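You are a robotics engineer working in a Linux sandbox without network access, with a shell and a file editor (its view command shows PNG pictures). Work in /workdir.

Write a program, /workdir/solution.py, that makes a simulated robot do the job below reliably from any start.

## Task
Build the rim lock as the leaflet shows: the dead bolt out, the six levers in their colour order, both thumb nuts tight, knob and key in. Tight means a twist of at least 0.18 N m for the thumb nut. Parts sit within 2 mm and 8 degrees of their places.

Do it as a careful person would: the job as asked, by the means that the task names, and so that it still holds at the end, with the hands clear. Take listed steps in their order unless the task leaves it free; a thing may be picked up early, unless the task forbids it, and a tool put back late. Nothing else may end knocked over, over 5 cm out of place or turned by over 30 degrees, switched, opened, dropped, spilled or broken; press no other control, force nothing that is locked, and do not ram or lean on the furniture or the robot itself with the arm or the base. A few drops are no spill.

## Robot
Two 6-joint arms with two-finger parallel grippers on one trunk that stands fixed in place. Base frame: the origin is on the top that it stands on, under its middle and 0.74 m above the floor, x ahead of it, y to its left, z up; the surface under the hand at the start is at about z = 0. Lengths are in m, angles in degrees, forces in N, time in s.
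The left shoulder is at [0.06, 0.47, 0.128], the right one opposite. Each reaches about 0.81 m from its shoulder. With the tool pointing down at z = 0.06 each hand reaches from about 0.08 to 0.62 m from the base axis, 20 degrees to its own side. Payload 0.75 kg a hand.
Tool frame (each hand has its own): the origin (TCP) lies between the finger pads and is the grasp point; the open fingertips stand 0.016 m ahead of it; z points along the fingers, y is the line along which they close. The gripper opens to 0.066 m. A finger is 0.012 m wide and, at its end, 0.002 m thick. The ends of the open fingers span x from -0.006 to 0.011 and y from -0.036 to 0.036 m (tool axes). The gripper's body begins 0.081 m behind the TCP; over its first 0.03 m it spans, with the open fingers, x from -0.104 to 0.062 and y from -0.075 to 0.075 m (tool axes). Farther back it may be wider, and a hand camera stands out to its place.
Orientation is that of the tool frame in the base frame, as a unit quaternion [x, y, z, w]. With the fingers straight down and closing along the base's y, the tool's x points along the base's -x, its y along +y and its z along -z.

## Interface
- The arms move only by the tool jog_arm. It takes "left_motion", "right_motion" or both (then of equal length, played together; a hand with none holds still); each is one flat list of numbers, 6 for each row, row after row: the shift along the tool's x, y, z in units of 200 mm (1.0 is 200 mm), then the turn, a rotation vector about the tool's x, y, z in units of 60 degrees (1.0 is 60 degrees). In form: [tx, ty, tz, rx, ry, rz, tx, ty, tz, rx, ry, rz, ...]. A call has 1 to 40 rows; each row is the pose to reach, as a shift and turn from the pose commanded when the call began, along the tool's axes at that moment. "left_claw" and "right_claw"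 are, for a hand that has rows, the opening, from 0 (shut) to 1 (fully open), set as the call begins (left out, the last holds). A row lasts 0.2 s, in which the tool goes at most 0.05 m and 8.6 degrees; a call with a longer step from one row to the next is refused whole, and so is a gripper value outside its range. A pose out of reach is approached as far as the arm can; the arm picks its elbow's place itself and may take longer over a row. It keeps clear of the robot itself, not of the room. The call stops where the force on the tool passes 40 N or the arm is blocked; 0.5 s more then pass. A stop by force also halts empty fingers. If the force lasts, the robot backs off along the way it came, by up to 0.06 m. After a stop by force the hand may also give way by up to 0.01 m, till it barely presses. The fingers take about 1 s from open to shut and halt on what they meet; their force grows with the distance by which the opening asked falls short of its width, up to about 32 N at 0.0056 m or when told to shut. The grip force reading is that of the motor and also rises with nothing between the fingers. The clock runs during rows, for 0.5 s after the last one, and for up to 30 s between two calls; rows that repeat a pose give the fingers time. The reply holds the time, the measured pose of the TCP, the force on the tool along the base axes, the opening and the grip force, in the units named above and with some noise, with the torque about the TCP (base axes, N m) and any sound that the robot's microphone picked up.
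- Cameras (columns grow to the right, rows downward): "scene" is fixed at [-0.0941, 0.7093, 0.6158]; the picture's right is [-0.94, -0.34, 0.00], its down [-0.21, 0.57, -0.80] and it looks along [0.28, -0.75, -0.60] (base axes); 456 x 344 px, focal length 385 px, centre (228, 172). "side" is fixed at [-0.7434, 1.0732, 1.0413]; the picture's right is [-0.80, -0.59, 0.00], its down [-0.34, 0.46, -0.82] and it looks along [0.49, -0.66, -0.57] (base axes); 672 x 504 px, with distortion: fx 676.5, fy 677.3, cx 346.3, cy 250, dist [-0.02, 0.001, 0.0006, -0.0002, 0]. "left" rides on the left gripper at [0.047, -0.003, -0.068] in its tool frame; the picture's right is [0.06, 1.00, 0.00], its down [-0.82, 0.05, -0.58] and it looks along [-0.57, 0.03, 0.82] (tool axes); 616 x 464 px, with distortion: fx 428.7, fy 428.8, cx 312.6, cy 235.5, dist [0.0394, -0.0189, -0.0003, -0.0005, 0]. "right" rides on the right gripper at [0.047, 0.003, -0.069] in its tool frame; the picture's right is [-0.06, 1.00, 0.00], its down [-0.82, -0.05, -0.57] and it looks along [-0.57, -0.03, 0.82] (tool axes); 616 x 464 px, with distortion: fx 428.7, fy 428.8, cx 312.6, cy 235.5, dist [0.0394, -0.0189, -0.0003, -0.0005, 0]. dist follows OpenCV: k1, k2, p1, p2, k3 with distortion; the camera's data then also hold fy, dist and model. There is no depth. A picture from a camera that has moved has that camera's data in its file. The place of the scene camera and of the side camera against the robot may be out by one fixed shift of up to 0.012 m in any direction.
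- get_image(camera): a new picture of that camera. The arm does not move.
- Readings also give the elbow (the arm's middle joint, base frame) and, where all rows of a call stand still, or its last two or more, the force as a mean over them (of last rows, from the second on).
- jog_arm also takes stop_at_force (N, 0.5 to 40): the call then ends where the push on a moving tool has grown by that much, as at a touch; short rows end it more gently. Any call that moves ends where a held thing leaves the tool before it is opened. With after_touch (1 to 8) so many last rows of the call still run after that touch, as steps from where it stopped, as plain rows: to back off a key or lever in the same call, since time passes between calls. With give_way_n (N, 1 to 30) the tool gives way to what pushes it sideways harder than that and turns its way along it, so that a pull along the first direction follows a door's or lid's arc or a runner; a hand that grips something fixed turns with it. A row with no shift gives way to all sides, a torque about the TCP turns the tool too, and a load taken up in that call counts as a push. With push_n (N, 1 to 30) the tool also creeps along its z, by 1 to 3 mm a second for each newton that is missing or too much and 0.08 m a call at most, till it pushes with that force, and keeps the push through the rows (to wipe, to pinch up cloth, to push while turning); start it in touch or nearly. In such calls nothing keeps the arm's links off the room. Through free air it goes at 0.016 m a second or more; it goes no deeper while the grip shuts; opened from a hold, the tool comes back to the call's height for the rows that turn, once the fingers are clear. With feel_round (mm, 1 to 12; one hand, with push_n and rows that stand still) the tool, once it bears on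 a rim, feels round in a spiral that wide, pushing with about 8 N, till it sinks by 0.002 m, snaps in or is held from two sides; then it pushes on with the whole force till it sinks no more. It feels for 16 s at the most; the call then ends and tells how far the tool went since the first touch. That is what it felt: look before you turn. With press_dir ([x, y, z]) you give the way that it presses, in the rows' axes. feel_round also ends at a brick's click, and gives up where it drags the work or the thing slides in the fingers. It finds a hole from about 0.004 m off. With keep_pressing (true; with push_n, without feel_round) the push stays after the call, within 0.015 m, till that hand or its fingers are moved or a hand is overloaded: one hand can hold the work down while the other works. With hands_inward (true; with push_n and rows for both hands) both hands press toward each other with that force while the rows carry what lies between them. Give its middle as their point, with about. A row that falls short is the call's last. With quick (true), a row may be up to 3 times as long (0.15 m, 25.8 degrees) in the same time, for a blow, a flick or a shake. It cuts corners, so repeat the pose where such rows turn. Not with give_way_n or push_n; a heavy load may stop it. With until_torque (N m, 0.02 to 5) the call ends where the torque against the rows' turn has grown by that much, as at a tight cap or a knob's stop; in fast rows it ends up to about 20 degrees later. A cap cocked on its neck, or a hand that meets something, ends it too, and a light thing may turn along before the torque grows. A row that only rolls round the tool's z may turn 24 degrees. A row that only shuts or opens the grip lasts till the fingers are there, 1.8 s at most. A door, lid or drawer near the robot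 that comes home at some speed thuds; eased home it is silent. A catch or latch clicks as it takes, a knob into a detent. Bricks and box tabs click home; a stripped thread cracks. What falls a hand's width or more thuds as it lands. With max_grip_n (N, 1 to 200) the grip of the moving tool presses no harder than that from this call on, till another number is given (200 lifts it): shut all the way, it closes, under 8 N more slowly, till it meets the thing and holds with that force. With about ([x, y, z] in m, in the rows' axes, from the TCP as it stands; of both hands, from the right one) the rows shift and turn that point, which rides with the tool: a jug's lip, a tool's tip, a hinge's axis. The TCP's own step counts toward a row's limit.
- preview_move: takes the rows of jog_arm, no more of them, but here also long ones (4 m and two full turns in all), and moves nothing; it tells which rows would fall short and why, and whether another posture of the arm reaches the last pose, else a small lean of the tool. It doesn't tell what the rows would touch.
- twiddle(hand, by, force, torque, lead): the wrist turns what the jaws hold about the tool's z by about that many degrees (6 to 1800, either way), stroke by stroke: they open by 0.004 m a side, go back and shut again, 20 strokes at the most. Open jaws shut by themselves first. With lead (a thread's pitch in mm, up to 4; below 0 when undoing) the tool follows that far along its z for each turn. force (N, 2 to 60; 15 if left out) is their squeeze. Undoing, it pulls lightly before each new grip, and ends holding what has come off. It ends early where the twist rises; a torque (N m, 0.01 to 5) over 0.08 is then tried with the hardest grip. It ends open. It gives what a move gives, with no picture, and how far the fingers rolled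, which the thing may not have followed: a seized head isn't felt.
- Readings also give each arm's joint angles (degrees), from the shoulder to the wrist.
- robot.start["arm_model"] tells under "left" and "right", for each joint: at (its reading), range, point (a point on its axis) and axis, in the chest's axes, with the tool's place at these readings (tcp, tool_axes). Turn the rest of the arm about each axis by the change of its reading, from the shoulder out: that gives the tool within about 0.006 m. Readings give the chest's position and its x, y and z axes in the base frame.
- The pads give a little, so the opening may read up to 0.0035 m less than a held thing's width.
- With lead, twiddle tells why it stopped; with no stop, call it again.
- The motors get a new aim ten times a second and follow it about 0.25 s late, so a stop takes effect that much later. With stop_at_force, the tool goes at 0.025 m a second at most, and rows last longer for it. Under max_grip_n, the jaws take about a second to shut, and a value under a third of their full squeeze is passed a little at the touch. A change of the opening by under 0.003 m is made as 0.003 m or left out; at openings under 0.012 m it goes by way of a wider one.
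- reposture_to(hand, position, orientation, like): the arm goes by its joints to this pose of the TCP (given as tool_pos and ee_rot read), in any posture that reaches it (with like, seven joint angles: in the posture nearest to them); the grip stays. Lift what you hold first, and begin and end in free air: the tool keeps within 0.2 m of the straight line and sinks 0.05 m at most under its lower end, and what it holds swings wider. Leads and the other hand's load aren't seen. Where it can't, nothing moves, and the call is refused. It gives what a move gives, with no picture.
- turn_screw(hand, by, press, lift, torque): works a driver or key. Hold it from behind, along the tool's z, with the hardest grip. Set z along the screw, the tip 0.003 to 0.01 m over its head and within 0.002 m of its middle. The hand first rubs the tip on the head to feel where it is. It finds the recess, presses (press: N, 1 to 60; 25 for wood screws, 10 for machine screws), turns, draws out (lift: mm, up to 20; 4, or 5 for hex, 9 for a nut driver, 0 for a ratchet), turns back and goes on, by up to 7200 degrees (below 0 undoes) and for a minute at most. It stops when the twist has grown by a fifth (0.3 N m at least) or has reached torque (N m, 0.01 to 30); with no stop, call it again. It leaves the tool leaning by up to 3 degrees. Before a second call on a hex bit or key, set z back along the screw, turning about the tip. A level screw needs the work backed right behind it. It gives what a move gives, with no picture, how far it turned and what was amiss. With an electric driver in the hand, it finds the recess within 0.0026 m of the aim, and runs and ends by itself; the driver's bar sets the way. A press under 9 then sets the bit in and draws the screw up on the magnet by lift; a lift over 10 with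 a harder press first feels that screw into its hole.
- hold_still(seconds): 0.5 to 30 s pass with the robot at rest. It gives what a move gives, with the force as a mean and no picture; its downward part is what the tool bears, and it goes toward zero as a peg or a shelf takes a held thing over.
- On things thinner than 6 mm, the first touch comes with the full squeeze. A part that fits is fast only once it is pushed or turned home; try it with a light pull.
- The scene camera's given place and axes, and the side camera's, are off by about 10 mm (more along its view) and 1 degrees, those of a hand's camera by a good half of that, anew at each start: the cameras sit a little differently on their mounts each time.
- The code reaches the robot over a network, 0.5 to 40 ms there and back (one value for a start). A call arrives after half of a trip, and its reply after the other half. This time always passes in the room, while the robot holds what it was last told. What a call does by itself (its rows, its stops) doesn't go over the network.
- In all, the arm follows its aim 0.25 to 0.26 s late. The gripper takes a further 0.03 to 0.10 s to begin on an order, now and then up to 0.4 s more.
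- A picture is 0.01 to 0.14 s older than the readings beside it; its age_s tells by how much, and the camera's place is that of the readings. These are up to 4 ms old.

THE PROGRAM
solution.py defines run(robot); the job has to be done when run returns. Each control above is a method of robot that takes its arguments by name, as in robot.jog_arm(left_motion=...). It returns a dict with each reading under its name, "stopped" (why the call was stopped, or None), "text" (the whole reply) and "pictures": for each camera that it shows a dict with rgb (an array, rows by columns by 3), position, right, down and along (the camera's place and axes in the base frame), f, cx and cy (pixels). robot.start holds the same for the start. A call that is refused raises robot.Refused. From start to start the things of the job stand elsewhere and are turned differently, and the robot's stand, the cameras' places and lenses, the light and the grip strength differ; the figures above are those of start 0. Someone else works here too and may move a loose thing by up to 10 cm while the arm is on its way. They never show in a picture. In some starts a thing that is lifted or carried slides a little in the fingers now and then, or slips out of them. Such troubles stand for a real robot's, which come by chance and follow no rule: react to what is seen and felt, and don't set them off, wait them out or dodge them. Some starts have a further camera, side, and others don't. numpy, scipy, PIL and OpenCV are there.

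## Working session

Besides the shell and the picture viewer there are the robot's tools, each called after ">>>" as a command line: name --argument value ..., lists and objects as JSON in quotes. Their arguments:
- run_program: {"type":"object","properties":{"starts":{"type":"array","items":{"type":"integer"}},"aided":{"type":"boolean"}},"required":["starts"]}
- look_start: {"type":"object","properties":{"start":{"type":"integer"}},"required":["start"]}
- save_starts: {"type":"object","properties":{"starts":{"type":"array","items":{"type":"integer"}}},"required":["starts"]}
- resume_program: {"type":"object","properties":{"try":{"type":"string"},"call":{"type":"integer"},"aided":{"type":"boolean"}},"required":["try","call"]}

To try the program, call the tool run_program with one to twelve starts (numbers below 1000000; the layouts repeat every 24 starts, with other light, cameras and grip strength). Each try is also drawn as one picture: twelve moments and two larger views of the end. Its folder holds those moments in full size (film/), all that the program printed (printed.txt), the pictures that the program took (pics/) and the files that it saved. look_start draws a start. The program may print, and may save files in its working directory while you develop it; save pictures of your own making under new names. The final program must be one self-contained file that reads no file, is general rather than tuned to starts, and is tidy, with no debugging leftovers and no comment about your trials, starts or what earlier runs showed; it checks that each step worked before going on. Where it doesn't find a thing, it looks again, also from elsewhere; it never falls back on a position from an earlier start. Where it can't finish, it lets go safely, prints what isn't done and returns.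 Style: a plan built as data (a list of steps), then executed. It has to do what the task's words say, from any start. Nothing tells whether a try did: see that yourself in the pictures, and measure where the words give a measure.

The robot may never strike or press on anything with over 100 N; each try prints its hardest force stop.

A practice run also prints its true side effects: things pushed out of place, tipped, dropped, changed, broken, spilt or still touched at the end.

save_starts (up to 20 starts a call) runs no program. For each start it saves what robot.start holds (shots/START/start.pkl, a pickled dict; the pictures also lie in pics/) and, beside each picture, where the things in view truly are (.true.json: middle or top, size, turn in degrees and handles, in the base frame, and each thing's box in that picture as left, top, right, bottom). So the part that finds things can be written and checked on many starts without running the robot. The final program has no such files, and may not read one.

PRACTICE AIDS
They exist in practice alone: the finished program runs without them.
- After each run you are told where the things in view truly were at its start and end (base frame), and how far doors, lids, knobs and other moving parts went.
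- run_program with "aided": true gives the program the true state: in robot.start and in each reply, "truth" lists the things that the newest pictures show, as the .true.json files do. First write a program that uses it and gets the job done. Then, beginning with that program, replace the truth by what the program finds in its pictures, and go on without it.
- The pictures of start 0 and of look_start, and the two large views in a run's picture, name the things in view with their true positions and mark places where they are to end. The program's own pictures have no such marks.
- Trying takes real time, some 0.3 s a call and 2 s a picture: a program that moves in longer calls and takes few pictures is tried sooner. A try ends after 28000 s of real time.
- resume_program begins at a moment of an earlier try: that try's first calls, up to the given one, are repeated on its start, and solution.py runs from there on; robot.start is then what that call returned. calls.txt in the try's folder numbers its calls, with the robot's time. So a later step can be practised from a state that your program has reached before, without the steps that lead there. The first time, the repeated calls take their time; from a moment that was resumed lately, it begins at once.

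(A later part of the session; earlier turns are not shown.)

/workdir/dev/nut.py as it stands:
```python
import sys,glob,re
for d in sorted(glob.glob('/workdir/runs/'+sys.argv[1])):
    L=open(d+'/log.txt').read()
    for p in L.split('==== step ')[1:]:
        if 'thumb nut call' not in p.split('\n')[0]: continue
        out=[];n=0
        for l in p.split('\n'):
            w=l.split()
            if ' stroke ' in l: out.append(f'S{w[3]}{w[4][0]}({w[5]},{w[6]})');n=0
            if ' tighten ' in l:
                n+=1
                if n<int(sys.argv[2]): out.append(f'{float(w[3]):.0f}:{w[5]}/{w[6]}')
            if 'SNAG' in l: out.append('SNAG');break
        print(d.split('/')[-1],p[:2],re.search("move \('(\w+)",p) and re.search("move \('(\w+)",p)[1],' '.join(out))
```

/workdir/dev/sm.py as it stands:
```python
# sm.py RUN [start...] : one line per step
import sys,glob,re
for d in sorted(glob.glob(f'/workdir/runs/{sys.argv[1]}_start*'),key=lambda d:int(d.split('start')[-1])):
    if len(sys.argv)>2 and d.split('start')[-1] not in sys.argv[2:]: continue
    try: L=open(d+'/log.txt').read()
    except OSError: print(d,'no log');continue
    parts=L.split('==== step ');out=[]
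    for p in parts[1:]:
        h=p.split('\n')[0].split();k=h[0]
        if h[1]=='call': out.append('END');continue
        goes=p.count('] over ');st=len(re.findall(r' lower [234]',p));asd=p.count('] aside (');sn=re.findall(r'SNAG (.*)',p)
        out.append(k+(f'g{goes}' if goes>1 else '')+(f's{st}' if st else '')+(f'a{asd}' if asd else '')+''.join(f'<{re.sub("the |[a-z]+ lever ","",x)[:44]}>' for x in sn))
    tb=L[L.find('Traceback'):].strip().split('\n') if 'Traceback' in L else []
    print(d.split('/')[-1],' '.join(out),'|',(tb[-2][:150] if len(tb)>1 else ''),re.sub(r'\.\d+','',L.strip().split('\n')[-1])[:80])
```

>>> run_program --starts '[26,41,46,31]' --aided true

```text
start 26: the program ran to its end; ended at 867 s after 503 calls; force stops 0; side effects: none; picture: runs/028_start26/film.png
truly, at the start (base frame, m): dead bolt middle [0.02, -0.191, 0.031], turned -93.0 degrees; red-marked lever middle [0.087, 0.204, 0.021], turned -97.0 degrees; white-marked lever middle [0.042, 0.308, 0.021], turned -97.0 degrees; blue-marked lever middle [0.145, 0.197, 0.021], turned -97.0 degrees; black-marked lever middle [0.099, 0.301, 0.021], turned -97.0 degrees; green-marked lever middle [0.029, 0.211, 0.021], turned -97.0 degrees; purple-marked lever middle [0.157, 0.294, 0.021], turned -97.0 degrees; packing washer middle [0.132, -0.295, 0.022], turned -93.0 degrees; key bush middle [0.353, -0.256, 0.005], turned -7.0 degrees; latch bolt middle [0.076, -0.195, 0.029], turned -93.0 degrees; knob follower middle [0.211, -0.398, 0.012], turned 121.0 degrees; latch spring middle [0.014, -0.297, 0.016], turned 177.0 degrees; rim lock cover middle [0.29, 0.251, 0.03], turned -78.0 degrees; door knob middle [0.334, -0.355, 0.034], turned 165.0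 degrees; pipe key middle [0.136, -0.229, 0.042], turned -93.0 degrees; thumb nut middle [0.298, 0.033, 0.007], turned 67.0 degrees
truly, at the end (base frame, m): dead bolt middle [0.02, -0.191, 0.031], turned -93.0 degrees; red-marked lever middle [0.087, 0.204, 0.021], turned -97.0 degrees; white-marked lever middle [0.042, 0.308, 0.021], turned -97.0 degrees; blue-marked lever middle [0.145, 0.197, 0.021], turned -97.0 degrees; black-marked lever middle [0.099, 0.301, 0.021], turned -97.0 degrees; green-marked lever middle [0.029, 0.211, 0.021], turned -97.0 degrees; purple-marked lever middle [0.157, 0.294, 0.021], turned -97.0 degrees; packing washer middle [0.132, -0.295, 0.022], turned -93.0 degrees; key bush middle [0.153, -0.007, 0.016], turned -70.0 degrees; latch bolt middle [0.076, -0.195, 0.029], turned -93.0 degrees; knob follower middle [0.211, -0.398, 0.012], turned 121.0 degrees; latch spring middle [0.014, -0.297, 0.017], turned 177.0 degrees; rim lock cover middle [0.183, -0.01, 0.041], turned -90.0 degrees; door knob middle [0.334, -0.355, 0.034], turned 165.0 degrees; pipe key middle [0.153, -0.008, 0.05], turned -90.0 degrees; thumb nut middle [0.151, 0.038, 0.042], turned 23.0 degrees
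thumb nut: jog_arm was refused: row 10 steps farther than a row can; nothing moved

start 41: the program ran to its end; ended at 743 s after 399 calls; force stops 0; side effects: none; picture: runs/028_start41/film.png
truly, at the start (base frame, m): dead bolt middle [0.032, -0.219, 0.031], turned -90.0 degrees; red-marked lever middle [0.082, 0.199, 0.021], turned -85.0 degrees; white-marked lever middle [0.015, 0.291, 0.021], turned -85.0 degrees; blue-marked lever middle [0.14, 0.204, 0.021], turned -85.0 degrees; black-marked lever middle [0.073, 0.296, 0.021], turned -85.0 degrees; green-marked lever middle [0.025, 0.193, 0.021], turned -85.0 degrees; purple-marked lever middle [0.131, 0.302, 0.021], turned -85.0 degrees; packing washer middle [0.149, -0.316, 0.022], turned -90.0 degrees; key bush middle [0.355, -0.071, 0.005], turned -75.0 degrees; latch bolt middle [0.088, -0.22, 0.029], turned -90.0 degrees; knob follower middle [-0.037, -0.318, 0.008], turned 88.0 degrees; latch spring middle [0.032, -0.325, 0.016], turned 180.0 degrees; rim lock cover middle [0.291, 0.251, 0.03], turned -73.0 degrees; door knob middle [0.206, -0.309, 0.034], turned -161.0 degrees; pipe key middle [0.15, -0.249, 0.042], turned -90.0 degrees; thumb nut middle [0.285, -0.075, 0.007], turned -128.0 degrees
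truly, at the end (base frame, m): dead bolt middle [0.032, -0.219, 0.031], turned -90.0 degrees; red-marked lever middle [0.082, 0.199, 0.021], turned -85.0 degrees; white-marked lever middle [0.015, 0.291, 0.021], turned -85.0 degrees; blue-marked lever middle [0.14, 0.204, 0.021], turned -85.0 degrees; black-marked lever middle [0.073, 0.296, 0.021], turned -85.0 degrees; green-marked lever middle [0.025, 0.193, 0.021], turned -85.0 degrees; purple-marked lever middle [0.131, 0.302, 0.021], turned -85.0 degrees; packing washer middle [0.149, -0.316, 0.022], turned -90.0 degrees; key bush middle [0.153, -0.008, 0.016], turned -132.0 degrees; latch bolt middle [0.088, -0.22, 0.029], turned -90.0 degrees; knob follower middle [-0.037, -0.318, 0.008], turned 88.0 degrees; latch spring middle [0.032, -0.325, 0.017], turned 180.0 degrees; rim lock cover middle [0.183, -0.009, 0.041], turned -90.0 degrees; door knob middle [0.206, -0.309, 0.034], turned -161.0 degrees; pipe key middle [0.153, -0.007, 0.05], turned -90.0 degrees; thumb nut middle [0.15, -0.057, 0.042], turned -139.0 degrees

start 46: the program ran to its end; ended at 402 s after 142 calls; force stops 0; side effects: none; picture: runs/028_start46/film.png
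truly, at the start (base frame, m): dead bolt middle [0.274, 0.229, 0.031], turned 103.0 degrees; red-marked lever middle [0.214, -0.206, 0.021], turned 79.0 degrees; white-marked lever middle [0.253, -0.313, 0.021], turned 79.0 degrees; blue-marked lever middle [0.157, -0.195, 0.021], turned 79.0 degrees; black-marked lever middle [0.196, -0.302, 0.021], turned 79.0 degrees; green-marked lever middle [0.271, -0.217, 0.021], turned 79.0 degrees; purple-marked lever middle [0.139, -0.291, 0.021], turned 79.0 degrees; latch bolt middle [0.219, 0.217, 0.029], turned 103.0 degrees; knob follower middle [0.068, 0.275, 0.012], turned 139.0 degrees; rim lock cover middle [0.018, -0.197, 0.03], turned 82.0 degrees; door knob middle [-0.035, 0.272, 0.034], turned -150.0 degrees; pipe key middle [0.152, 0.232, 0.042], turned 103.0 degrees; thumb nut middle [0.244, 0.083, 0.007], turned -42.0 degrees; thumb nut middle [-0.065, 0.188, 0.007], turned 178.0 degrees; bolt board middle [0.211, 0.251, 0.025], turned 103.0 degrees; lever board middle [0.209, -0.245, 0.011], turned 79.0 degrees
truly, at the end (base frame, m): dead bolt middle [0.274, 0.229, 0.031], turned 103.0 degrees; red-marked lever middle [0.214, -0.206, 0.021], turned 79.0 degrees; white-marked lever middle [0.253, -0.313, 0.021], turned 79.0 degrees; blue-marked lever middle [0.157, -0.195, 0.021], turned 79.0 degrees; black-marked lever middle [0.196, -0.302, 0.021], turned 79.0 degrees; green-marked lever middle [0.271, -0.217, 0.021], turned 79.0 degrees; purple-marked lever middle [0.139, -0.291, 0.021], turned 79.0 degrees; key bush middle [-0.079, -0.021, 0.005], turned 51.0 degrees; latch bolt middle [0.219, 0.217, 0.029], turned 103.0 degrees; knob follower middle [0.068, 0.275, 0.012], turned 139.0 degrees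; rim lock cover middle [0.018, -0.197, 0.03], turned 82.0 degrees; door knob middle [-0.035, 0.272, 0.034], turned -150.0 degrees; pipe key middle [0.152, 0.232, 0.042], turned 103.0 degrees; thumb nut middle [0.244, 0.083, 0.007], turned -42.0 degrees; thumb nut middle [-0.065, 0.188, 0.007], turned 178.0 degrees; leaflet middle [-0.219, 0.036, 0.133], turned 94.0 degrees
key bush: there is no free way for the left hand
key bush: there is no free way for the right hand
cover: there is no free way for the right hand
cover: the arm could not follow its way
cover: the arm could not follow its way
cover: the arm could not follow its way
cover: the arm could not follow its way
cover: the arm could not follow its way
The right hand could not withdraw: there is no free way for the right hand
The right hand could not withdraw: there is no free way for the right hand

start 31: the program ran to its end; ended at 1523 s after 859 calls; force stops 0; side effects: none; picture: runs/028_start31/film.png
truly, at the start (base frame, m): dead bolt middle [0.069, -0.201, 0.031], turned -95.0 degrees; red-marked lever middle [0.092, 0.188, 0.021], turned -77.0 degrees; white-marked lever middle [0.013, 0.27, 0.021], turned -77.0 degrees; blue-marked lever middle [0.149, 0.202, 0.021], turned -77.0 degrees; black-marked lever middle [0.07, 0.284, 0.021], turned -77.0 degrees; green-marked lever middle [0.036, 0.175, 0.021], turned -77.0 degrees; purple-marked lever middle [0.126, 0.297, 0.021], turned -77.0 degrees; packing washer middle [0.179, -0.307, 0.022], turned -95.0 degrees; key bush middle [0.338, -0.401, 0.005], turned -82.0 degrees; latch bolt middle [0.125, -0.206, 0.029], turned -95.0 degrees; knob follower middle [0.341, -0.207, 0.012], turned 140.0 degrees; latch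 spring middle [0.061, -0.306, 0.016], turned 175.0 degrees; rim lock cover middle [0.286, 0.183, 0.03], turned -102.0 degrees; door knob middle [0.143, -0.12, 0.018], turned -70.0 degrees; pipe key middle [0.185, -0.24, 0.042], turned -95.0 degrees; thumb nut middle [0.418, -0.237, 0.007], turned 167.0 degrees
truly, at the end (base frame, m): dead bolt middle [0.069, -0.201, 0.031], turned -95.0 degrees; red-marked lever middle [0.092, 0.188, 0.021], turned -77.0 degrees; white-marked lever middle [0.013, 0.27, 0.021], turned -77.0 degrees; blue-marked lever middle [0.149, 0.202, 0.021], turned -77.0 degrees; black-marked lever middle [0.07, 0.284, 0.021], turned -77.0 degrees; green-marked lever middle [0.036, 0.175, 0.021], turned -77.0 degrees; purple-marked lever middle [0.126, 0.297, 0.021], turned -77.0 degrees; packing washer middle [0.179, -0.307, 0.022], turned -95.0 degrees; key bush middle [0.153, -0.008, 0.016], turned -94.0 degrees; latch bolt middle [0.125, -0.206, 0.029], turned -95.0 degrees; knob follower middle [0.341, -0.207, 0.012], turned 140.0 degrees; latch spring middle [0.061, -0.306, 0.017], turned 175.0 degrees; rim lock cover middle [0.183, -0.011, 0.041], turned -91.0 degrees; door knob middle [0.143, -0.12, 0.018], turned -70.0 degrees; pipe key middle [0.315, -0.058, 0.003], turned -90.0 degrees; thumb nut middle [0.15, 0.038, 0.042], turned 130.0 degrees
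thumb nut: the arm was stopped: stopped in row 9 (right hand): the held thing left the tool; the commanded pose is now the measured one
key: the key sat badly in the fingers
key: the arm was stopped: stopped in row 4 (right hand): the held thing left the tool; the commanded pose is now the measured one
key: the arm was stopped: stopped in row 4 (right hand): the held thing left the tool; the commanded pose is now the measured one
key: the key sat badly in the fingers
key: the key sat badly in the fingers
key: the key sat badly in the fingers
key: the key sat badly in the fingers
key: the key sat badly in the fingers
```

```bash
cd /workdir; python3 dev/sm.py 028 | cut -c1-300; for s in 26 41; do echo == $s; awk '/==== step 19/,/==== step 21/' runs/028_start$s/log.txt | grep -v "\] case\|\] cover" | cut -c1-330 | head -75; done
```

```text
028_start26 8 16 17 18g2s5<jog_arm was refused: row 10 steps farther th> 19g2s8 END |  cpu 69 real 1252
028_start31 8s3 16s4 17<arm was stopped: stopped in row 9 (right han> 18 19g2s6a7<key sat badly in fingers><arm was stopped: stopped in row 4 (right han><arm was stopped: stopped in row 4 (right han><key sat badly in fingers><key sat badly in fingers><key sat badly in fingers><key sat badly in finge
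028_start41 8 16 17 18 19s6 END |  cpu 79 real 1089
028_start46 8a1<there is no free way for left hand><there is no free way for right hand><GAVE UP> 16<there is no free way for right hand><arm could not follow its way><arm could not follow its way><arm could not follow its way><arm could not follow its way><arm could not follow its way><GAVE UP> END
== 26
==== step 19 key call 374 cpu 62 real 910
[374 p67] move ('right', np.float64(0.4), 18.1, 0, 10.1, 0, 0, 0)
[374 p67] - None
[378 p68] key 0.72 175 [0.52 0.18 1.08 0.33 0.07 0.02]
[381 p68] before grip [ 0.03 -0.08 -0.43 -0.44 -0.05 -0.23] 0 [ 0.3 -1.3  0.6]
[383 p68] after grip [ 0.37 -0.35 -0.37 -0.35  0.05  0.02] 3.6
[385 p69] in hand 0.53 0.53 0.53 138 [-0.47 -0.17  0.06  0.65  0.38  0.28]
[385 p69] bit [-1.   -0.01  0.01]
[387 p70] in hand 0.53 0.54 0.53 140 [ 0.   -0.12 -0.18 -0.12  0.06  0.63]
[387 p70] TRIAL diag (5, 3) [ 0.01 -0.01  0.    0.    0.   -0.01]
[390 p70] landed [ 4.9   2.69 17.06  0.44  0.54  0.03] [-0.8 -0.9  4.1]
[391 p71] seen [ 4.78  2.6  17.34]
[393 p72] moved (2, 0) [ 6.75  2.29 17.17  0.36  0.15  0.02] [ 0.1 -3.9  2.6] seen [ 6.55  2.26 17.28]
[395 p73] moved (0, 2) [ 6.67  2.33 17.15  0.56  0.1   0.2 ] [-2.  -2.8  4. ] seen [ 6.58  2.27 17.29]
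[397 p74] moved (-2, 0) [ 4.64  2.27 17.03  0.59  0.51  0.2 ] [-0.1 -2.   3.9] seen [ 4.79  2.28 17.28]
[399 p75] moved (0, -2) [ 5.78  1.25 17.11  0.36  0.25  0.15] [-0.5 -4.5  3.5] seen [ 5.92  1.26 17.32]
[399 p75] RESULT diag [ 5.78  1.25 17.11  0.36  0.25  0.15] [-0.5 -4.5  3.5] 19
[402 p76] in hand 0.55 0.58 0.55 141 [-0.02  0.1  -0.24 -0.06 -2.42 -0.43]
[402 p76] TRIAL feel (1.3, 0) [-0.02 -0.02  0.    0.    0.   -0.02]
[407 p76] landed [ 1.45  0.07 16.95  2.19  1.24  0.06] [ 0.  -1.1  4.4]
   call 408 jog_arm stopped in row 3 (right hand): it sank and bears again, or is held from two sides; the commanded pose is now the measured one the right tool went since the first touch: [0.0012, -0.0011, -0.0102] | stopped in row 3 (right hand): it sank and bears again, or is held from two sides; the commanded pose is now the
[408 p76] felt [1.04 1.39 6.92 2.07 2.6  0.12] [-0.5 -0.1  3.5] 713.7
[409 p76] RESULT feel [1.04 1.39 6.92 2.07 2.6  0.12] [ 1.  -0.2  1.9] 37
[412 p77] in hand 0.59 0.6 0.59 145 [ 0.02  0.05 -0.19 -0.19 -0.06 -0.27]
[412 p77] TRIAL spiral (0, -1.2) [-0.04 -0.02  0.    0.    0.   -0.01]
[416 p77] landed [-0.62 -1.17 16.86 -0.22  1.35 -0.1 ] [-0.1 -3.3  3.2]
[417 p77] RESULT spiral [-2.13 -0.59 16.7  -0.1   1.51 -0.05] [-0.7  0.   3. ] 21
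[420 p78] in hand 0.56 0.58 0.56 138 [-0.01 -0.05 -0.04  0.57 -0.01  0.21]
[420 p78] TRIAL feel (-0.9, 0.9) [-0.02  0.    0.    0.    0.   -0.03]
[425 p78] landed [ 0.13  0.61 16.26 -0.1   0.76 -0.1 ] [-0.7 -2.8  4.8]
   call 426 jog_arm stopped in row 3 (right hand): it sank and bears again, or is held from two sides; the commanded pose is now the measured one the right tool went since the first touch: [0.0001, -0.0001, -0.0138] | stopped in row 3 (right hand): it sank and bears again, or is held from two sides; the commanded pose is now the
[426 p78] felt [-1.02  0.96  2.72  0.17  1.42 -0.35] [ 0.5 -0.8 -0.1] 746.1
[427 p78] RESULT feel [-0.75  1.05  2.73  0.22  1.34 -0.31] [-0.1  1.1 -1.1] 25
[430 p79] in hand 0.6 0.6 0.6 147 [-0.03  0.02 -0.12 -0.2  -0.35 -0.17]
[430 p79] TRIAL spiral (1.2, 0) [-0.  0.  0.  0.  0. -0.]
[435 p79] landed [ 0.04 -0.35 16.49  0.08  1.32  0.06] [-1.  -4.5  2.6]
[436 p79] RESULT spiral [-0.61 -0.67 16.63  0.33  1.27  0.32] [-1.2 -2.3  0.1] 21
[439 p80] in hand 0.56 0.51 0.56 144 [ 0.04  0.01 -0.11 -0.22  0.11 -0.  ]
[439 p80] TRIAL spiral (-0.9, 0.9) [0.01 0.   0.   0.   0.   0.01]
[442 p80] landed [-0.88  1.24 16.7   0.06  1.23  0.03] [-0.3 -3.5  1.8]
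[443 p80] RESULT spiral [-1.27  1.64 16.39  0.11  1.15  0.02] [ 0.2 -0.1  6.6] 20
[447 p81] in hand 0.59 0.6 0.59 149 [-0.15 -0.01  0.15  0.27  0.27 -0.1 ]
[449 p81] over [  0.83   0.06 -20.72   0.94  -1.     0.05] 0
[450 p81]   lower 0 [ -0.02   0.2  -17.73   1.01  -0.61   0.06] [-1.2 -1.7  0.1]
[451 p81]   lower 0 [  0.19   0.22 -17.23   1.02  -0.59   0.06] [ 0.1 -1.3  3.3]
[452 p81]   lower 1 [  0.12   0.21 -17.22   1.02  -0.58   0.06] [-0.6 -3.7  2.1]
[454 p81]   lower 2 [  0.69   0.02 -17.22   1.    -0.7    0.1 ] [-1.1 -2.7  3.9]
[456 p81]   lower 3 [  0.66  -0.69 -16.96   1.01  -0.6    0.06] [-0.6 -3.1  2.5]
[458 p81]   lower 4 [ -0.46  -0.05 -17.14   1.16  -0.35   0.07] [-1.1 -3.   5.3]
[460 p81]   lower 5 [ -0.02  -1.03 -17.07   0.97  -0.44   0.07] [-0.4 -4.4  2.9]
[462 p81]   lower 6 [  0.45   0.56 -16.83   1.34  -0.47   0.15] [-0.9 -1.4  3.4]
[465 p81]   lower 7 [ -0.    -0.95 -16.77   1.18  -0.29   0.06] [ 0.3 -4.   5. ]
[467 p81]   lower 8 [  1.    -1.78 -17.11   0.96  -0.51   0.02] [-0.5 -0.5  8.1]
[469 p81]   lower 9 [ -0.37   1.74 -16.91   1.81  -0.2   -0.17] [-0.6 -3.6  3.4]
[472 p81]   lower 10 [  0.54  -0.77 -16.58   1.4   -0.3    0.41] [-0.3 -2.   6.9]
[475 p82] in hand 0.6 0.61 0.6 154 [ 0.21  0.   -0.58 -0.19  0.03  0.05]
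[476 p82] over [  0.42  -0.19 -20.96  -0.17  -1.89   0.28] 0
[477 p82]   lower 0 [ -0.35   0.33 -17.17  -0.08  -1.45  -0.05] [-0.5 -4.   1.5]
[478 p82]   lower 0 [  0.12   0.29 -17.03  -0.07  -1.5   -0.07] [-1.7 -4.4  1.8]
[479 p82]   lower 1 [  0.08   0.26 -17.01  -0.09  -1.48   0.03] [-1.7 -4.1  2.3]
[481 p82]   lower 2 [  0.47  -0.36 -16.83  -0.09  -1.16   0.01] [ 0.6 -2.6  3.3]
[483 p82]   lower 3 [  0.31  -0.39 -16.74  -0.01  -1.03   0.02] [ 0.1 -2.8  5. ]
[485 p82]   lower 4 [  1.36  -0.36 -17.1   -0.04  -1.25   0.02] [ 0.3 -0.6  6.5]
[487 p82]   lower 5 [ -0.27  -1.17 -14.92  -0.14  -0.75  -0.02] [ 0.1 -1.   0.3]
[488 p82]   lower 0 [ -0.    -0.14 -14.32  -0.11  -0.73  -0.03] [ 0.2 -0.1  1.6]
[489 p82]   lower 1 [ -0.18  -0.43 -12.38  -0.11  -0.57  -0.02] [ 0.3 -1.6  0.3]
[490 p82]   lower 0 [ 0.28 -0.31 -7.86 -0.03 -0.31  0.01] [-0.2 -1.8  2. ]
[491 p82]   lower 0 [-0.08 -0.59 -4.15  0.04  0.03  0.04] [-1.  -3.4  2.7]
[492 p82]   lower 0 [ 0.01 -0.59 -3.89  0.04  0.04  0.04] [-1.4 -5.2  6.5]
[493 p82]   lower 1 [-0.07 -0.56 -3.91  0.09  0.18  0.05] [-1.5 -2.1  4. ]
[495 p82]   lower 2 [-0.08 -0.13 -3.14  0.16  0.36  0.02] [-1.  -4.1  3.1]
[497 p82]   lower 3 [ 0.71 -0.12 -1.54  0.06  0.43 -0.51] [-0.4 -4.1  2.3]
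[498 p82]   lower 0 [ 0.97  0.07 -1.6  -0.42  0.6  -0.03] [1.3 4.8 1.7]
[502 p83] key 0.7 119 [-0.82  0.68  0.26  0.91  0.68  0.87]
[502 p83] seated [-0.45  0.21  0.26  0.91  0.68  0.87] 1.0
== 41
==== step 19 key call 315 cpu 76 real 931
[315 p61] move ('right', np.float64(0.5), 18.1, 0, 10.1, 0, 0, 0)
[315 p61] - None
[318 p62] key 0.71 155 [ 1.45 -0.25  0.52 -0.6  -0.5   0.3 ]
[321 p62] before grip [ 0.05  0.2  -0.67  0.63  0.22  0.17] 0 [-0.8 -0.9  0.1]
[323 p62] after grip [ 0.57  0.45 -0.47  0.52  0.35  0.26] 3.6
[325 p63] in hand 0.79 0.8 0.79 80 [-0.53  0.09  1.52 -0.56  0.82 -0.14]
[325 p63] bit [ 1.    0.   -0.02]
[327 p64] in hand 0.71 0.7 0.71 83 [-0.23  0.08  0.5  -0.29  0.04 -0.08]
[327 p64] TRIAL diag (5, 3) [ 0.   -0.02  0.    0.    0.    0.11]
[330 p64] landed [ 5.12  2.23 15.03  0.72  0.41 -0.07] [-0.3  0.   4.6]
[333 p65] in hand 0.65 0.65 0.65 79 [-0.02 -0.07 -0.01  0.12  0.1   0.19]
[333 p65] TRIAL feel (1.3, 0) [ 0.01 -0.01  0.    0.    0.    0.05]
[336 p65] landed [ 2.89  0.03 15.17 -0.02  0.28  0.04] [-0.8 -2.1 -0.2]
[339 p66] in hand 0.71 0.71 0.71 80 [ 0.01 -0.01 -0.02  0.17  0.02 -0.06]
[339 p66] TRIAL spiral (0, -1.2) [ 0.01 -0.01  0.    0.    0.    0.03]
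[342 p66] landed [ 0.14 -1.48 14.92 -0.36  0.86 -0.11] [-0.1 -2.4  0.3]
[345 p67] in hand 0.71 0.71 0.71 80 [-0.07  0.02  0.22  0.09  0.02 -0.15]
[345 p67] TRIAL feel (-0.9, 0.9) [ 0.01 -0.01  0.    0.    0.    0.03]
[348 p67] landed [-1.65  0.37 14.58 -0.17  1.54  0.12] [-1.1 -1.1  3.6]
[351 p68] in hand 0.67 0.67 0.67 80 [ 0.04 -0.03 -0.15 -0.19  0.03  0.25]
[351 p68] TRIAL spiral (1.2, 0) [ 0.01 -0.01  0.    0.    0.    0.02]
[354 p68] landed [ 2.97 -1.17 14.63 -0.46  0.15 -0.04] [-0.5 -2.4 -1.1]
[357 p69] in hand 0.68 0.68 0.68 79 [ 0.04 -0.02 -0.06 -0.1  -0.05  0.14]
[357 p69] TRIAL spiral (-0.9, 0.9) [ 0.   -0.01  0.    0.    0.    0.02]
[362 p69] landed [-1.3   0.66 14.96 -0.1   1.05  0.05] [-0.1 -1.7  1.8]
[366 p70] in hand 0.75 0.75 0.75 80 [ 0.01  0.01 -0.01  0.06  0.12 -0.  ]
[368 p70] over [  0.15  -0.09 -20.13   0.15  -1.42  -0.04] 0
[369 p70]   lower 0 [ -0.33   0.1  -17.05   0.14  -1.04  -0.11] [-0.7 -3.2 -0.8]
[370 p70]   lower 0 [ -1.     0.16 -14.73   0.22  -0.73  -0.07] [-1.5 -4.6  0.6]
[371 p70]   lower 0 [  0.64  -0.28 -14.65   0.13  -1.06  -0.06] [-0.2 -3.6  2.2]
[372 p70]   lower 1 [  0.13  -0.12 -14.7    0.2   -0.84  -0.07] [-1.  -4.   2.3]
[374 p70]   lower 2 [  0.32  -0.26 -14.74   0.21  -0.66  -0.1 ] [-0.5 -5.3  3.6]
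[376 p70]   lower 3 [  0.9    0.25 -14.59   0.37  -0.58  -0.16] [-0.5 -3.4  3.4]
[378 p70]   lower 4 [  1.08   0.02 -14.6    0.36  -0.42   0.01] [-0.5 -5.1  3. ]
[380 p70]   lower 5 [ -0.1    0.92 -12.4    0.61   0.08   0.05] [-0.7 -2.   0.4]
[381 p70]   lower 0 [-0.39 -0.06 -6.71  0.69  0.55  0.05] [-1.3 -2.4 -0.7]
[382 p70]   lower 0 [ 1.22 -0.13 -6.41  0.57 -0.45  0.14] [-0.6  2.   7.7]
[383 p70]   lower 1 [ 1.04 -0.07 -6.47  0.58 -0.39  0.13] [-1.3 -3.   4.9]
[385 p70]   lower 2 [ 0.79 -0.07 -6.43  0.58 -0.02 -0.14] [-1.4 -2.9  4.6]
[387 p70]   lower 3 [ 0.28  0.   -6.34  0.6   0.44  0.08] [-0.4 -4.   3.9]
[389 p70]   lower 4 [ 1.42 -0.43 -5.66  0.5   0.5  -0.09] [ 1.2 -4.2  1.8]
[391 p70]   lower 5 [ 0.31 -0.21 -2.64  0.55  1.21 -0.39] [ 1.1 -0.1  1.4]
[392 p70]   lower 0 [ 0.31  0.23 -2.65  3.05  1.23 -0.36] [0.3 0.9 1. ]
[393 p70]   lower 1 [-0.4   0.52  1.12  3.16  1.65 -0.15] [-0.8 -3.9  1.3]
[397 p71] key 0.67 146 [ 0.47  0.28  0.03 -0.4  -1.92  0.51]
[397 p71] seated [-0.55  0.48  0.02 -0.4  -1.92  0.51] 1.0
  truth key bush [0.153, -0.008, 0.016] -132.0 0
  truth pipe key [0.153, -0.007, 0.05] -90.0 2
==== step 21 call 397
```

```bash
cd /workdir && awk '/==== step 19/,/==== step 21/' runs/028_start31/log.txt | grep -v "\] case\|\] cover\|  lower\|before grip" | cut -c1-190 | head -130
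```

```text
==== step 19 key call 364 cpu 65 real 940
[364 p65] move ('right', np.float64(0.5), 18.1, 0, 10.1, 0, 0, 0)
[364 p65] - None
[367 p66] key 0.76 180 [ 0.55 -0.88 -0.08 -0.26 -0.12 -0.21]
[372 p66] after grip [-0.66  2.1   1.05 -0.2  -0.07 -0.05] 3.8
[374 p67] in hand 0.86 0.87 0.86 78 [ 0.84 -0.07  0.98  0.15  0.32  0.14]
[374 p67] bit [ 1.  0. -0.]
[376 p68] in hand 0.52 0.51 0.75 53 [ 3.49 -0.16 -2.57  1.23 -4.34 -0.  ]
[376 p68] TRIAL diag (5, 3) [-0.02  0.01  0.    0.    0.   -0.17]
[379 p68] landed [ 4.67  3.21 17.95 -1.47  0.44  0.07] [ 0.2 -0.3  4.3]
[380 p69] seen [ 4.69  3.15 18.01]
[382 p70] moved (2, 0) [ 6.3   3.08 17.94 -1.53  0.05  0.03] [-0.9 -2.4  2.6] seen [ 6.37  2.97 17.99]
[384 p71] moved (0, 2) [ 5.2   3.11 18.03 -1.48  0.27  0.09] [ 0.2 -2.1  3.3] seen [ 5.26  3.14 17.97]
[386 p72] moved (-2, 0) [ 4.74  3.16 17.93 -1.47  0.36  0.08] [ 0.  -4.4  3.5] seen [ 4.83  3.24 18.  ]
[388 p73] moved (0, -2) [ 4.69  3.12 17.9  -1.49  0.3   0.07] [-1.1 -4.4  2.7] seen [ 4.79  3.2  17.99]
[388 p73] RESULT diag [ 4.69  3.12 17.9  -1.49  0.3   0.07] [-1.1 -4.4  2.7] 21
[391 p74] in hand 0.67 0.76 0.67 119 [-2.69 -0.27 -0.43 -0.06 -1.44  1.25]
[391 p74] TRIAL feel (1.3, 0) [-0.06 -0.02  0.    0.    0.   -0.  ]
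[396 p74] landed [ 0.36  0.78 17.27  0.01  1.56  0.16] [ 0.6 -1.8  1.8]
   call 397 jog_arm None the right tool went since the first touch: [0.0, -0.0003, -0.001]
[397 p74] felt [ 0.54  0.62 16.41 -0.28  1.5   1.15] [-1.8 -2.2  1.3] 733.4
[398 p74] RESULT feel [-0.01  0.69 16.34 -0.17  1.56  1.33] [ 0.5  3.3 -0.1] 50
[401 p75] in hand 0.75 0.74 0.75 103 [-0.03 -0.08 -0.41  0.23 -0.17  0.33]
[401 p75] TRIAL spiral (0, -1.2) [-0.02 -0.02  0.    0.    0.    0.07]
[404 p75] landed [-1.28 -1.26 16.52 -0.64  1.19  0.11] [-0.3 -0.5  1. ]
[405 p75] RESULT spiral [-2.33 -1.07 16.28 -0.51  1.16  0.1 ] [0.4 1.9 4.8] 21
[408 p76] in hand 0.66 0.68 0.66 105 [ 0.07 -0.02 -0.52 -0.03 -3.31 -0.01]
[408 p76] TRIAL feel (-0.9, 0.9) [ 0.   -0.01  0.    0.    0.    0.09]
[413 p76] landed [-2.32  1.18 18.09 -0.76  1.21  0.28] [-0.5 -1.6  3.6]
   call 414 jog_arm None the right tool went since the first touch: [0.0, 0.0021, -0.0007]
[414 p76] felt [-3.74  1.15 17.19 -0.7   0.66 -0.06] [-1.2 -6.4  5.9] 773.1
[415 p76] RESULT feel [-3.42  1.04 17.21 -0.72  0.58 -0.26] [ 0.8 -0.9  0.8] 45
[418 p77] in hand 0.67 0.68 0.67 95 [-0.21 -0.   -0.41  0.33  0.09 -0.88]
[418 p77] TRIAL spiral (1.2, 0) [-0.01  0.01  0.    0.    0.    0.  ]
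[421 p77] landed [ 0.88  0.49 18.56  0.33  0.56  0.11] [-0.5 -5.   2.5]
[422 p77] RESULT spiral [-1.45  0.69 17.43  0.59  0.81  0.48] [0.7 0.1 6.4] 20
[425 p78] in hand 0.62 0.56 0.62 100 [ 0.09  0.11 -0.18  0.1  -0.04 -0.32]
[425 p78] TRIAL spiral (-0.9, 0.9) [-0.02  0.01  0.    0.    0.   -0.06]
[428 p78] landed [-1.3   0.12 17.67  0.12  1.21  0.25] [-1.1 -4.7  2.6]
[429 p78] RESULT spiral [-3.17  1.27 17.28  0.62  1.33 -0.16] [ 0.7 -1.7  0.3] 20
[433 p79] in hand 0.69 0.67 0.69 94 [-0.01 -0.08 -0.09 -0.02  0.08  0.21]
[435 p79] over [ -0.27  -0.28 -19.58  -0.01  -1.16  -0.12] 3
[460 p80] in hand 0.64 0.65 0.64 105 [ 0.16  0.1  -0.41  0.08  0.86 -0.14]
[462 p80] over [  0.28  -0.03 -19.    -0.4   -1.3    0.09] 0
[487 p81] in hand 0.7 0.69 0.7 96 [-0.16  0.03 -0.13 -0.02 -1.19 -0.17]
[488 p82] in hand 0.73 0.73 0.73 89 [-0.   -0.01 -0.05  0.01 -0.09  0.02]
[488 p82] set down [310.   -60.     0.     0.     0.   145.24] 0.0 0 9.47
[496 p82] SNAG the key sat badly in the fingers
[501 p83] inspect key 1 False False
[504 p84] inspect key 2 0.59 [ 302.53  -58.17    4.21  114.79   22.27 -115.79]
[504 p84] move None
[504 p84] aside ('right', np.float64(35.5), 41.8, 0, 33.8, 0, 0, 2)
[508 p85] key 0.7 273 [-1.55  0.72  0.21  0.82  0.79 -0.01]
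[513 p85] after grip [ 0.25  0.49  0.64  0.16  0.5  -0.05] 25.7
   call 514 jog_arm stopped in row 4 (right hand): the held thing left the tool; the commanded pose is now the measured one stopped in row 4 (right hand): the held thing left the tool; the c
[515 p85] SNAG the arm was stopped: stopped in row 4 (right hand): the held thing left the tool; the commanded pose is now the measured one
[520 p86] inspect key 1 False False
[523 p87] inspect key 2 0.66 [ 305.5   -58.23    4.91  122.33   11.99 -120.06]
[523 p87] move None
[523 p87] aside ('right', np.float64(35.9), 41.8, 0, 33.8, 0, 1, 2)
[527 p88] key 0.72 274 [-0.7   0.12  1.19 -0.19 -0.2   0.06]
[532 p88] after grip [-0.82 -0.68  0.11  0.09 -0.22  0.05] 25.7
[534 p89] in hand 0.69 0.69 0.69 226 [-0.25  0.04  0.02 -0.18  0.08  0.82]
[534 p89] set down [310.   -90.18   3.38 -67.85  67.74  70.15] 88.0 0 2.14
   call 535 jog_arm stopped in row 4 (right hand): the held thing left the tool; the commanded pose is now the measured one stopped in row 4 (right hand): the held thing left the tool; the c
[536 p89] SNAG the arm was stopped: stopped in row 4 (right hand): the held thing left the tool; the commanded pose is now the measured one
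[541 p90] inspect key 1 False False
[544 p91] inspect key 2 0.56 [313.87 -68.23   3.88  32.34 -86.39  32.8 ]
[544 p91] move None
[544 p91] aside ('right', np.float64(35.8), 41.8, 0, 33.8, 0, 1, 2)
[548 p92] key 0.64 277 [ 0.99 -0.96  0.03 -0.53 -0.06 -0.24]
[553 p92] after grip [-0.53  0.25  0.6  -0.37  0.03  0.01] 25.7
[555 p93] in hand 0.53 0.53 0.53 227 [-0.1  -0.08  0.6  -0.46 -0.23 -0.18]
[555 p93] set down [310.    30.18   3.38  68.19 -67.21  69.6 ] 88.0 0 2.2
[565 p94] inspect key 1 False False
[568 p95] inspect key 2 0.63 [311.33  31.26   4.4   69.06 -70.31  68.57]
[568 p95] move ('right', np.float64(14.3), 41.8, 0, 33.8, 0, 36, 55)
[568 p95] - None
[573 p96] key 0.68 202 [ 1.69  0.49  1.41 -0.07 -0.16 -0.15]
[580 p96] after grip [-0.92 -0.02  0.78  1.05  0.79 -0.12] 25.6
[582 p97] in hand 0.63 0.62 0.63 145 [0.99 0.3  0.4  0.27 0.19 0.69]
[582 p97] bit [ 0.01 -1.   -0.02]
[585 p98] in hand 0.66 0.67 0.66 144 [-0.31  0.1   0.61  0.44  0.31 -0.28]
[585 p98] TRIAL diag (5, 3) [-0.05  0.04  0.    0.    0.    0.02]
[589 p98] landed [ 3.22  1.91 16.62  0.34  0.23 -0.83] [-0.9 -2.9  4.9]
[590 p99] seen [ 2.98  2.18 16.97]
[592 p100] moved (2, 0) [ 3.04  1.91 16.53  0.53  0.   -0.57] [ 0.3 -1.8  7.1] seen [ 2.91  2.18 16.97]
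[594 p101] moved (0, 2) [ 1.86  4.06 16.44  1.08  0.38 -0.74] [-0.4  0.   1.8] seen [ 1.62  4.38 16.91]
[596 p102] moved (-2, 0) [ 0.47  3.91 16.36  0.56  0.73 -1.12] [ 0.4 -0.4  1.4] seen [ 0.26  4.12 16.83]
[598 p103] moved (0, -2) [ 1.91  2.53 16.4  -0.28  0.44 -0.92] [ 0.7 -0.9  4.7] seen [ 1.66  2.76 16.94]
[598 p103] RESULT diag [ 1.91  2.53 16.4  -0.28  0.44 -0.92] [ 0.7 -0.9  4.7] 16
[601 p104] in hand 0.65 0.65 0.65 145 [-0.17  0.01  0.05  0.67 -0.34  0.25]
[601 p104] TRIAL feel (1.3, 0) [-0.06  0.03  0.    0.    0.    0.01]
[604 p104] landed [ 0.58  0.07 16.91  0.07  1.42 -0.5 ] [-0.2 -2.7  4.5]
   call 605 jog_arm None the right tool went since the first touch: [-0.0005, 0.0434, -0.0157]
[605 p104] felt [-43.12  -0.98   1.39  -0.28   1.23   0.16] [ 0.1 -2.8  2.7] 1090.4
[606 p104] RESULT feel [-44.07   0.5    2.01  -0.11   1.43  -0.14] [ 0.6 -0.3  0.7] 28
[609 p105] in hand 0.41 0.35 0.67 186 [-3.54 -0.2  -1.8  -2.99 50.42 -0.11]
[610 p106] in hand 0.74 0.74 0.74 155 [-0.07 -0.    0.07 -0.17 -0.12  0.01]
[610 p106] set down [310.   -29.82   3.38  67.38 -68.47  70.9 ] 88.0 0 18.25
[619 p106] SNAG the key sat badly in the fingers
[624 p107] inspect key 1 False False
[627 p108] inspect key 2 0.59 [308.85 -28.54   4.56  69.33 -70.58  68.7 ]
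[627 p108] move ('right', np.float64(14.3), 41.8, 0, 33.8, 0, 36, 55)
[627 p108] aside ('right', np.float64(35.9), 41.8, 0, 33.8, 0, 1, 2)
[631 p109] key 0.66 204 [ 1.91 -0.54  0.49 -0.15 -0.11 -0.27]
[637 p109] after grip [-0.63  0.07  0.01  1.21  1.09  0.55] 25.6
[639 p110] in hand 0.62 0.62 0.62 154 [-0.    0.28  0.56  1.15 -0.68  0.52]
[639 p110] bit [ 0.02 -1.   -0.04]
[642 p111] in hand 0.63 0.63 0.63 156 [-0.42  0.06  0.74 -0.67  0.88  0.18]
[642 p111] TRIAL diag (5, 3) [-0.08  0.02  0.    0.    0.   -0.03]
[647 p111] landed [ 4.29  2.83 16.83  0.21 -0.38  0.08] [-0.3 -1.6  2.7]
[648 p112] seen [ 3.85  2.51 17.05]
[650 p113] moved (2, 0) [ 4.44  2.51 16.88 -0.12 -0.63  0.04] [-0.4 -1.   4.5] seen [ 3.98  2.29 17.05]
[652 p114] moved (0, 2) [ 3.78  3.35 16.94  0.16 -0.55 -0.18] [-0.1 -1.4  2.3] seen [ 3.46  3.34 17.02]
[654 p115] moved (-2, 0) [ 2.54  4.19 18.27 -0.11 -0.13 -0.69] [0.3 0.  1.7] seen [ 2.24  3.88 18.16]
[656 p116] moved (0, -2) [ 3.58  1.56 16.92 -0.58 -0.63 -0.48] [-0.5 -1.9  3.4] seen [ 3.21  1.65 17.08]
[656 p116] RESULT diag [ 3.58  1.56 16.92 -0.58 -0.63 -0.48] [-0.5 -1.9  3.4] 17
[659 p117] in hand 0.69 0.69 0.69 158 [-0.07  0.04  0.1   0.12 -0.09 -0.15]
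[659 p117] TRIAL feel (1.3, 0) [-0.11  0.05  0.    0.    0.   -0.04]
[663 p117] landed [-0.37 -0.47 16.37  0.33  1.18  0.38] [-0.2 -3.8  3. ]
   call 664 jog_arm None the right tool went since the first touch: [0.0002, 0.0431, -0.017]
[664 p117] felt [-42.95  -1.07  -0.59  -0.53   0.13  -0.2 ] [-0.5 -3.3  3.6] 1188.6
[665 p117] RESULT feel [-44.28  -0.71   0.8   -0.62   0.47  -0.41] [0.6 0.3 0.5] 30
[668 p118] in hand 0.37 0.42 0.71 166 [-4.26 -0.23 -0.94 -1.26 51.06  0.2 ]
[669 p119] in hand 0.72 0.71 0.72 153 [ 0.21  0.04 -0.42  0.14  0.12 -0.08]
[669 p119] set down [310.   -29.82   3.38  68.34 -66.97  69.35] 88.0 0 19.38
[677 p119] SNAG the key sat badly in the fingers
[682 p120] inspect key 1 False False
[685 p121] inspect key 2 0.62 [309.45 -27.79   4.53  69.16 -70.88  68.52]
```

```bash
cd /workdir && awk '/==== step 8/,/==== step 21/' runs/028_start46/log.txt | grep -v "^  File\|^    " | cut -c1-420 | head -40; python3 dev/nut.py '028*' 50 | cut -c1-400
```

```text
==== step 8 key bush call 67 cpu 47 real 175
[73 p29] inspect key bush 1 False False
[75 p30] inspect key bush 2 0.74 [-83.2  -21.13  -2.82   1.96   3.86   6.29]
[75 p30] move ('left', np.float64(4.2), 27.9, 0, 19.9, 7, 10, 10)
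[75 p30] - None
[79 p30] SNAG there is no free way for the left hand
[85 p31] inspect key bush 1 False False
[87 p32] inspect key bush 2 0.8 [-83.04 -21.14  -2.33   0.7    3.29   6.43]
[87 p32] move ('right', np.float64(4.4), 27.9, 0, 19.9, 7, 10, 10)
[87 p32] - None
[88 p32] SNAG there is no free way for the right hand
[93 p33] inspect key bush 1 False False
[95 p34] inspect key bush 2 0.71 [-83.11 -21.22  -3.69   0.25   2.84   6.89]
[95 p34] move ('right', np.float64(13.1), 27.9, 1, 19.9, 1.5, 19, 20)
[95 p34] aside ('right', np.float64(12.3), 27.9, 1, 19.9, 0, 19, 8)
[98 p35] key bush 0.78 72 [ 0.21  0.47  0.71 -0.95  0.66 -0.04]
[104 p35] before grip [-0.44 -0.49  2.06 -0.01 -0.2  -0.02] 1 [ 3.6 -7.6 10.1]
[106 p35] after grip [-2.77 -1.74  0.67  0.02 -0.61 -0.06] 12.2
[108 p36] in hand 0.8 0.8 0.8 48 [ 1.87 -0.26 -0.19 -0.06 -3.81 -0.01]
[112 p36] inspect key bush 0 False False
[112 p36] inspect key bush 0 False False
[112 p36] inspect key bush 0 False False
Traceback (most recent call last):
<run_path>.Lost: the key bush was not found

[112 p36] SNAG GAVE UP
  truth key bush [-0.079, -0.021, 0.005] 51.0 0
==== step 16 cover call 112 cpu 661 real 894
[115 p36] move ('right', np.float64(1.7), 42, 0, 34, 0, 0, 0)
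[115 p36] - None
[116 p36] SNAG there is no free way for the right hand
   call 119 jog_arm None right hand out of reach, approached as far as the arm can: row 4 (row 4: the arm would meet the robot's body; short by 0.005 m and 0.0 degrees)
[120 p36] SNAG the arm could not follow its way
   call 123 jog_arm None right hand out of reach, approached as far as the arm can: row 3 (row 3: the arm would meet the robot's body; short by 0.008 m and 0.0 degrees)
[124 p36] SNAG the arm could not follow its way
   call 127 jog_arm None right hand out of reach, approached as far as the arm can: row 2 (row 2: the arm would meet the robot's body; short by 0.005 m and 0.0 degrees)
[128 p36] SNAG the arm could not follow its way
[132 p36] SNAG the arm could not follow its way
[136 p36] SNAG the arm could not follow its way
[138 p36] inspect cover 0 False False
028_start26 17 right S1T(0.07,0.06) S2T(0.07,0.12) S3T(0.11,0.06) S4T(0.12,0.12) S5T(0.06,0.03) S6T(0.08,0.05) S7F(0.06,0.05) -55:0.23/24.1 -53:0.2/24.1 -53:0.25/24.1 -52:0.28/24.5 -51:0.27/24.5 -50:0.34/24.5
028_start26 18 left SNAG
028_start31 17 right SNAG
028_start31 18 right S1T(0.09,0.11) S2T(0.06,0.07) S3T(0.08,0.09) S4T(0.1,0.06) S5T(0.09,0.13) S6T(0.1,0.09) S7F(0.07,0.14) -37:0.31/24.3 -36:0.31/24.5 -35:0.31/24.5 -33:0.32/24.5 -33:0.35/24.5 -32:0.28/24.5
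028_start41 17 right S1T(0.07,0.1) S2T(0.09,0.04) S3T(0.06,0.1) S4T(0.08,0.07) S5T(0.12,0.09) S6T(0.09,0.1) S7F(0.04,-0.01) -42:0.28/24.4 -41:0.32/24.4 -40:0.36/24.4 -39:0.34/24.4
028_start41 18 right S1T(0.09,0.07) S2T(0.06,0.08) S3T(0.03,0.05) S4T(0.05,-0.0) S5T(0.08,0.06) S6T(0.11,0.09) S7F(0.07,0.09) -49:0.34/24.4 -49:0.34/24.4 -48:0.37/24.4/workdir/dev/nut.py:14: SyntaxWarning: invalid escape sequence '\('
  print(d.split('/')[-1],p[:2],re.search("move \('(\w+)",p) and re.search("move \('(\w+)",p)[1],' '.join(out))
/workdir/dev/nut.py:14: SyntaxWarning: invalid escape sequence '\('
  print(d.split('/')[-1],p[:2],re.search("move \('(\w+)",p) and re.search("move \('(\w+)",p)[1],' '.join(out))
```

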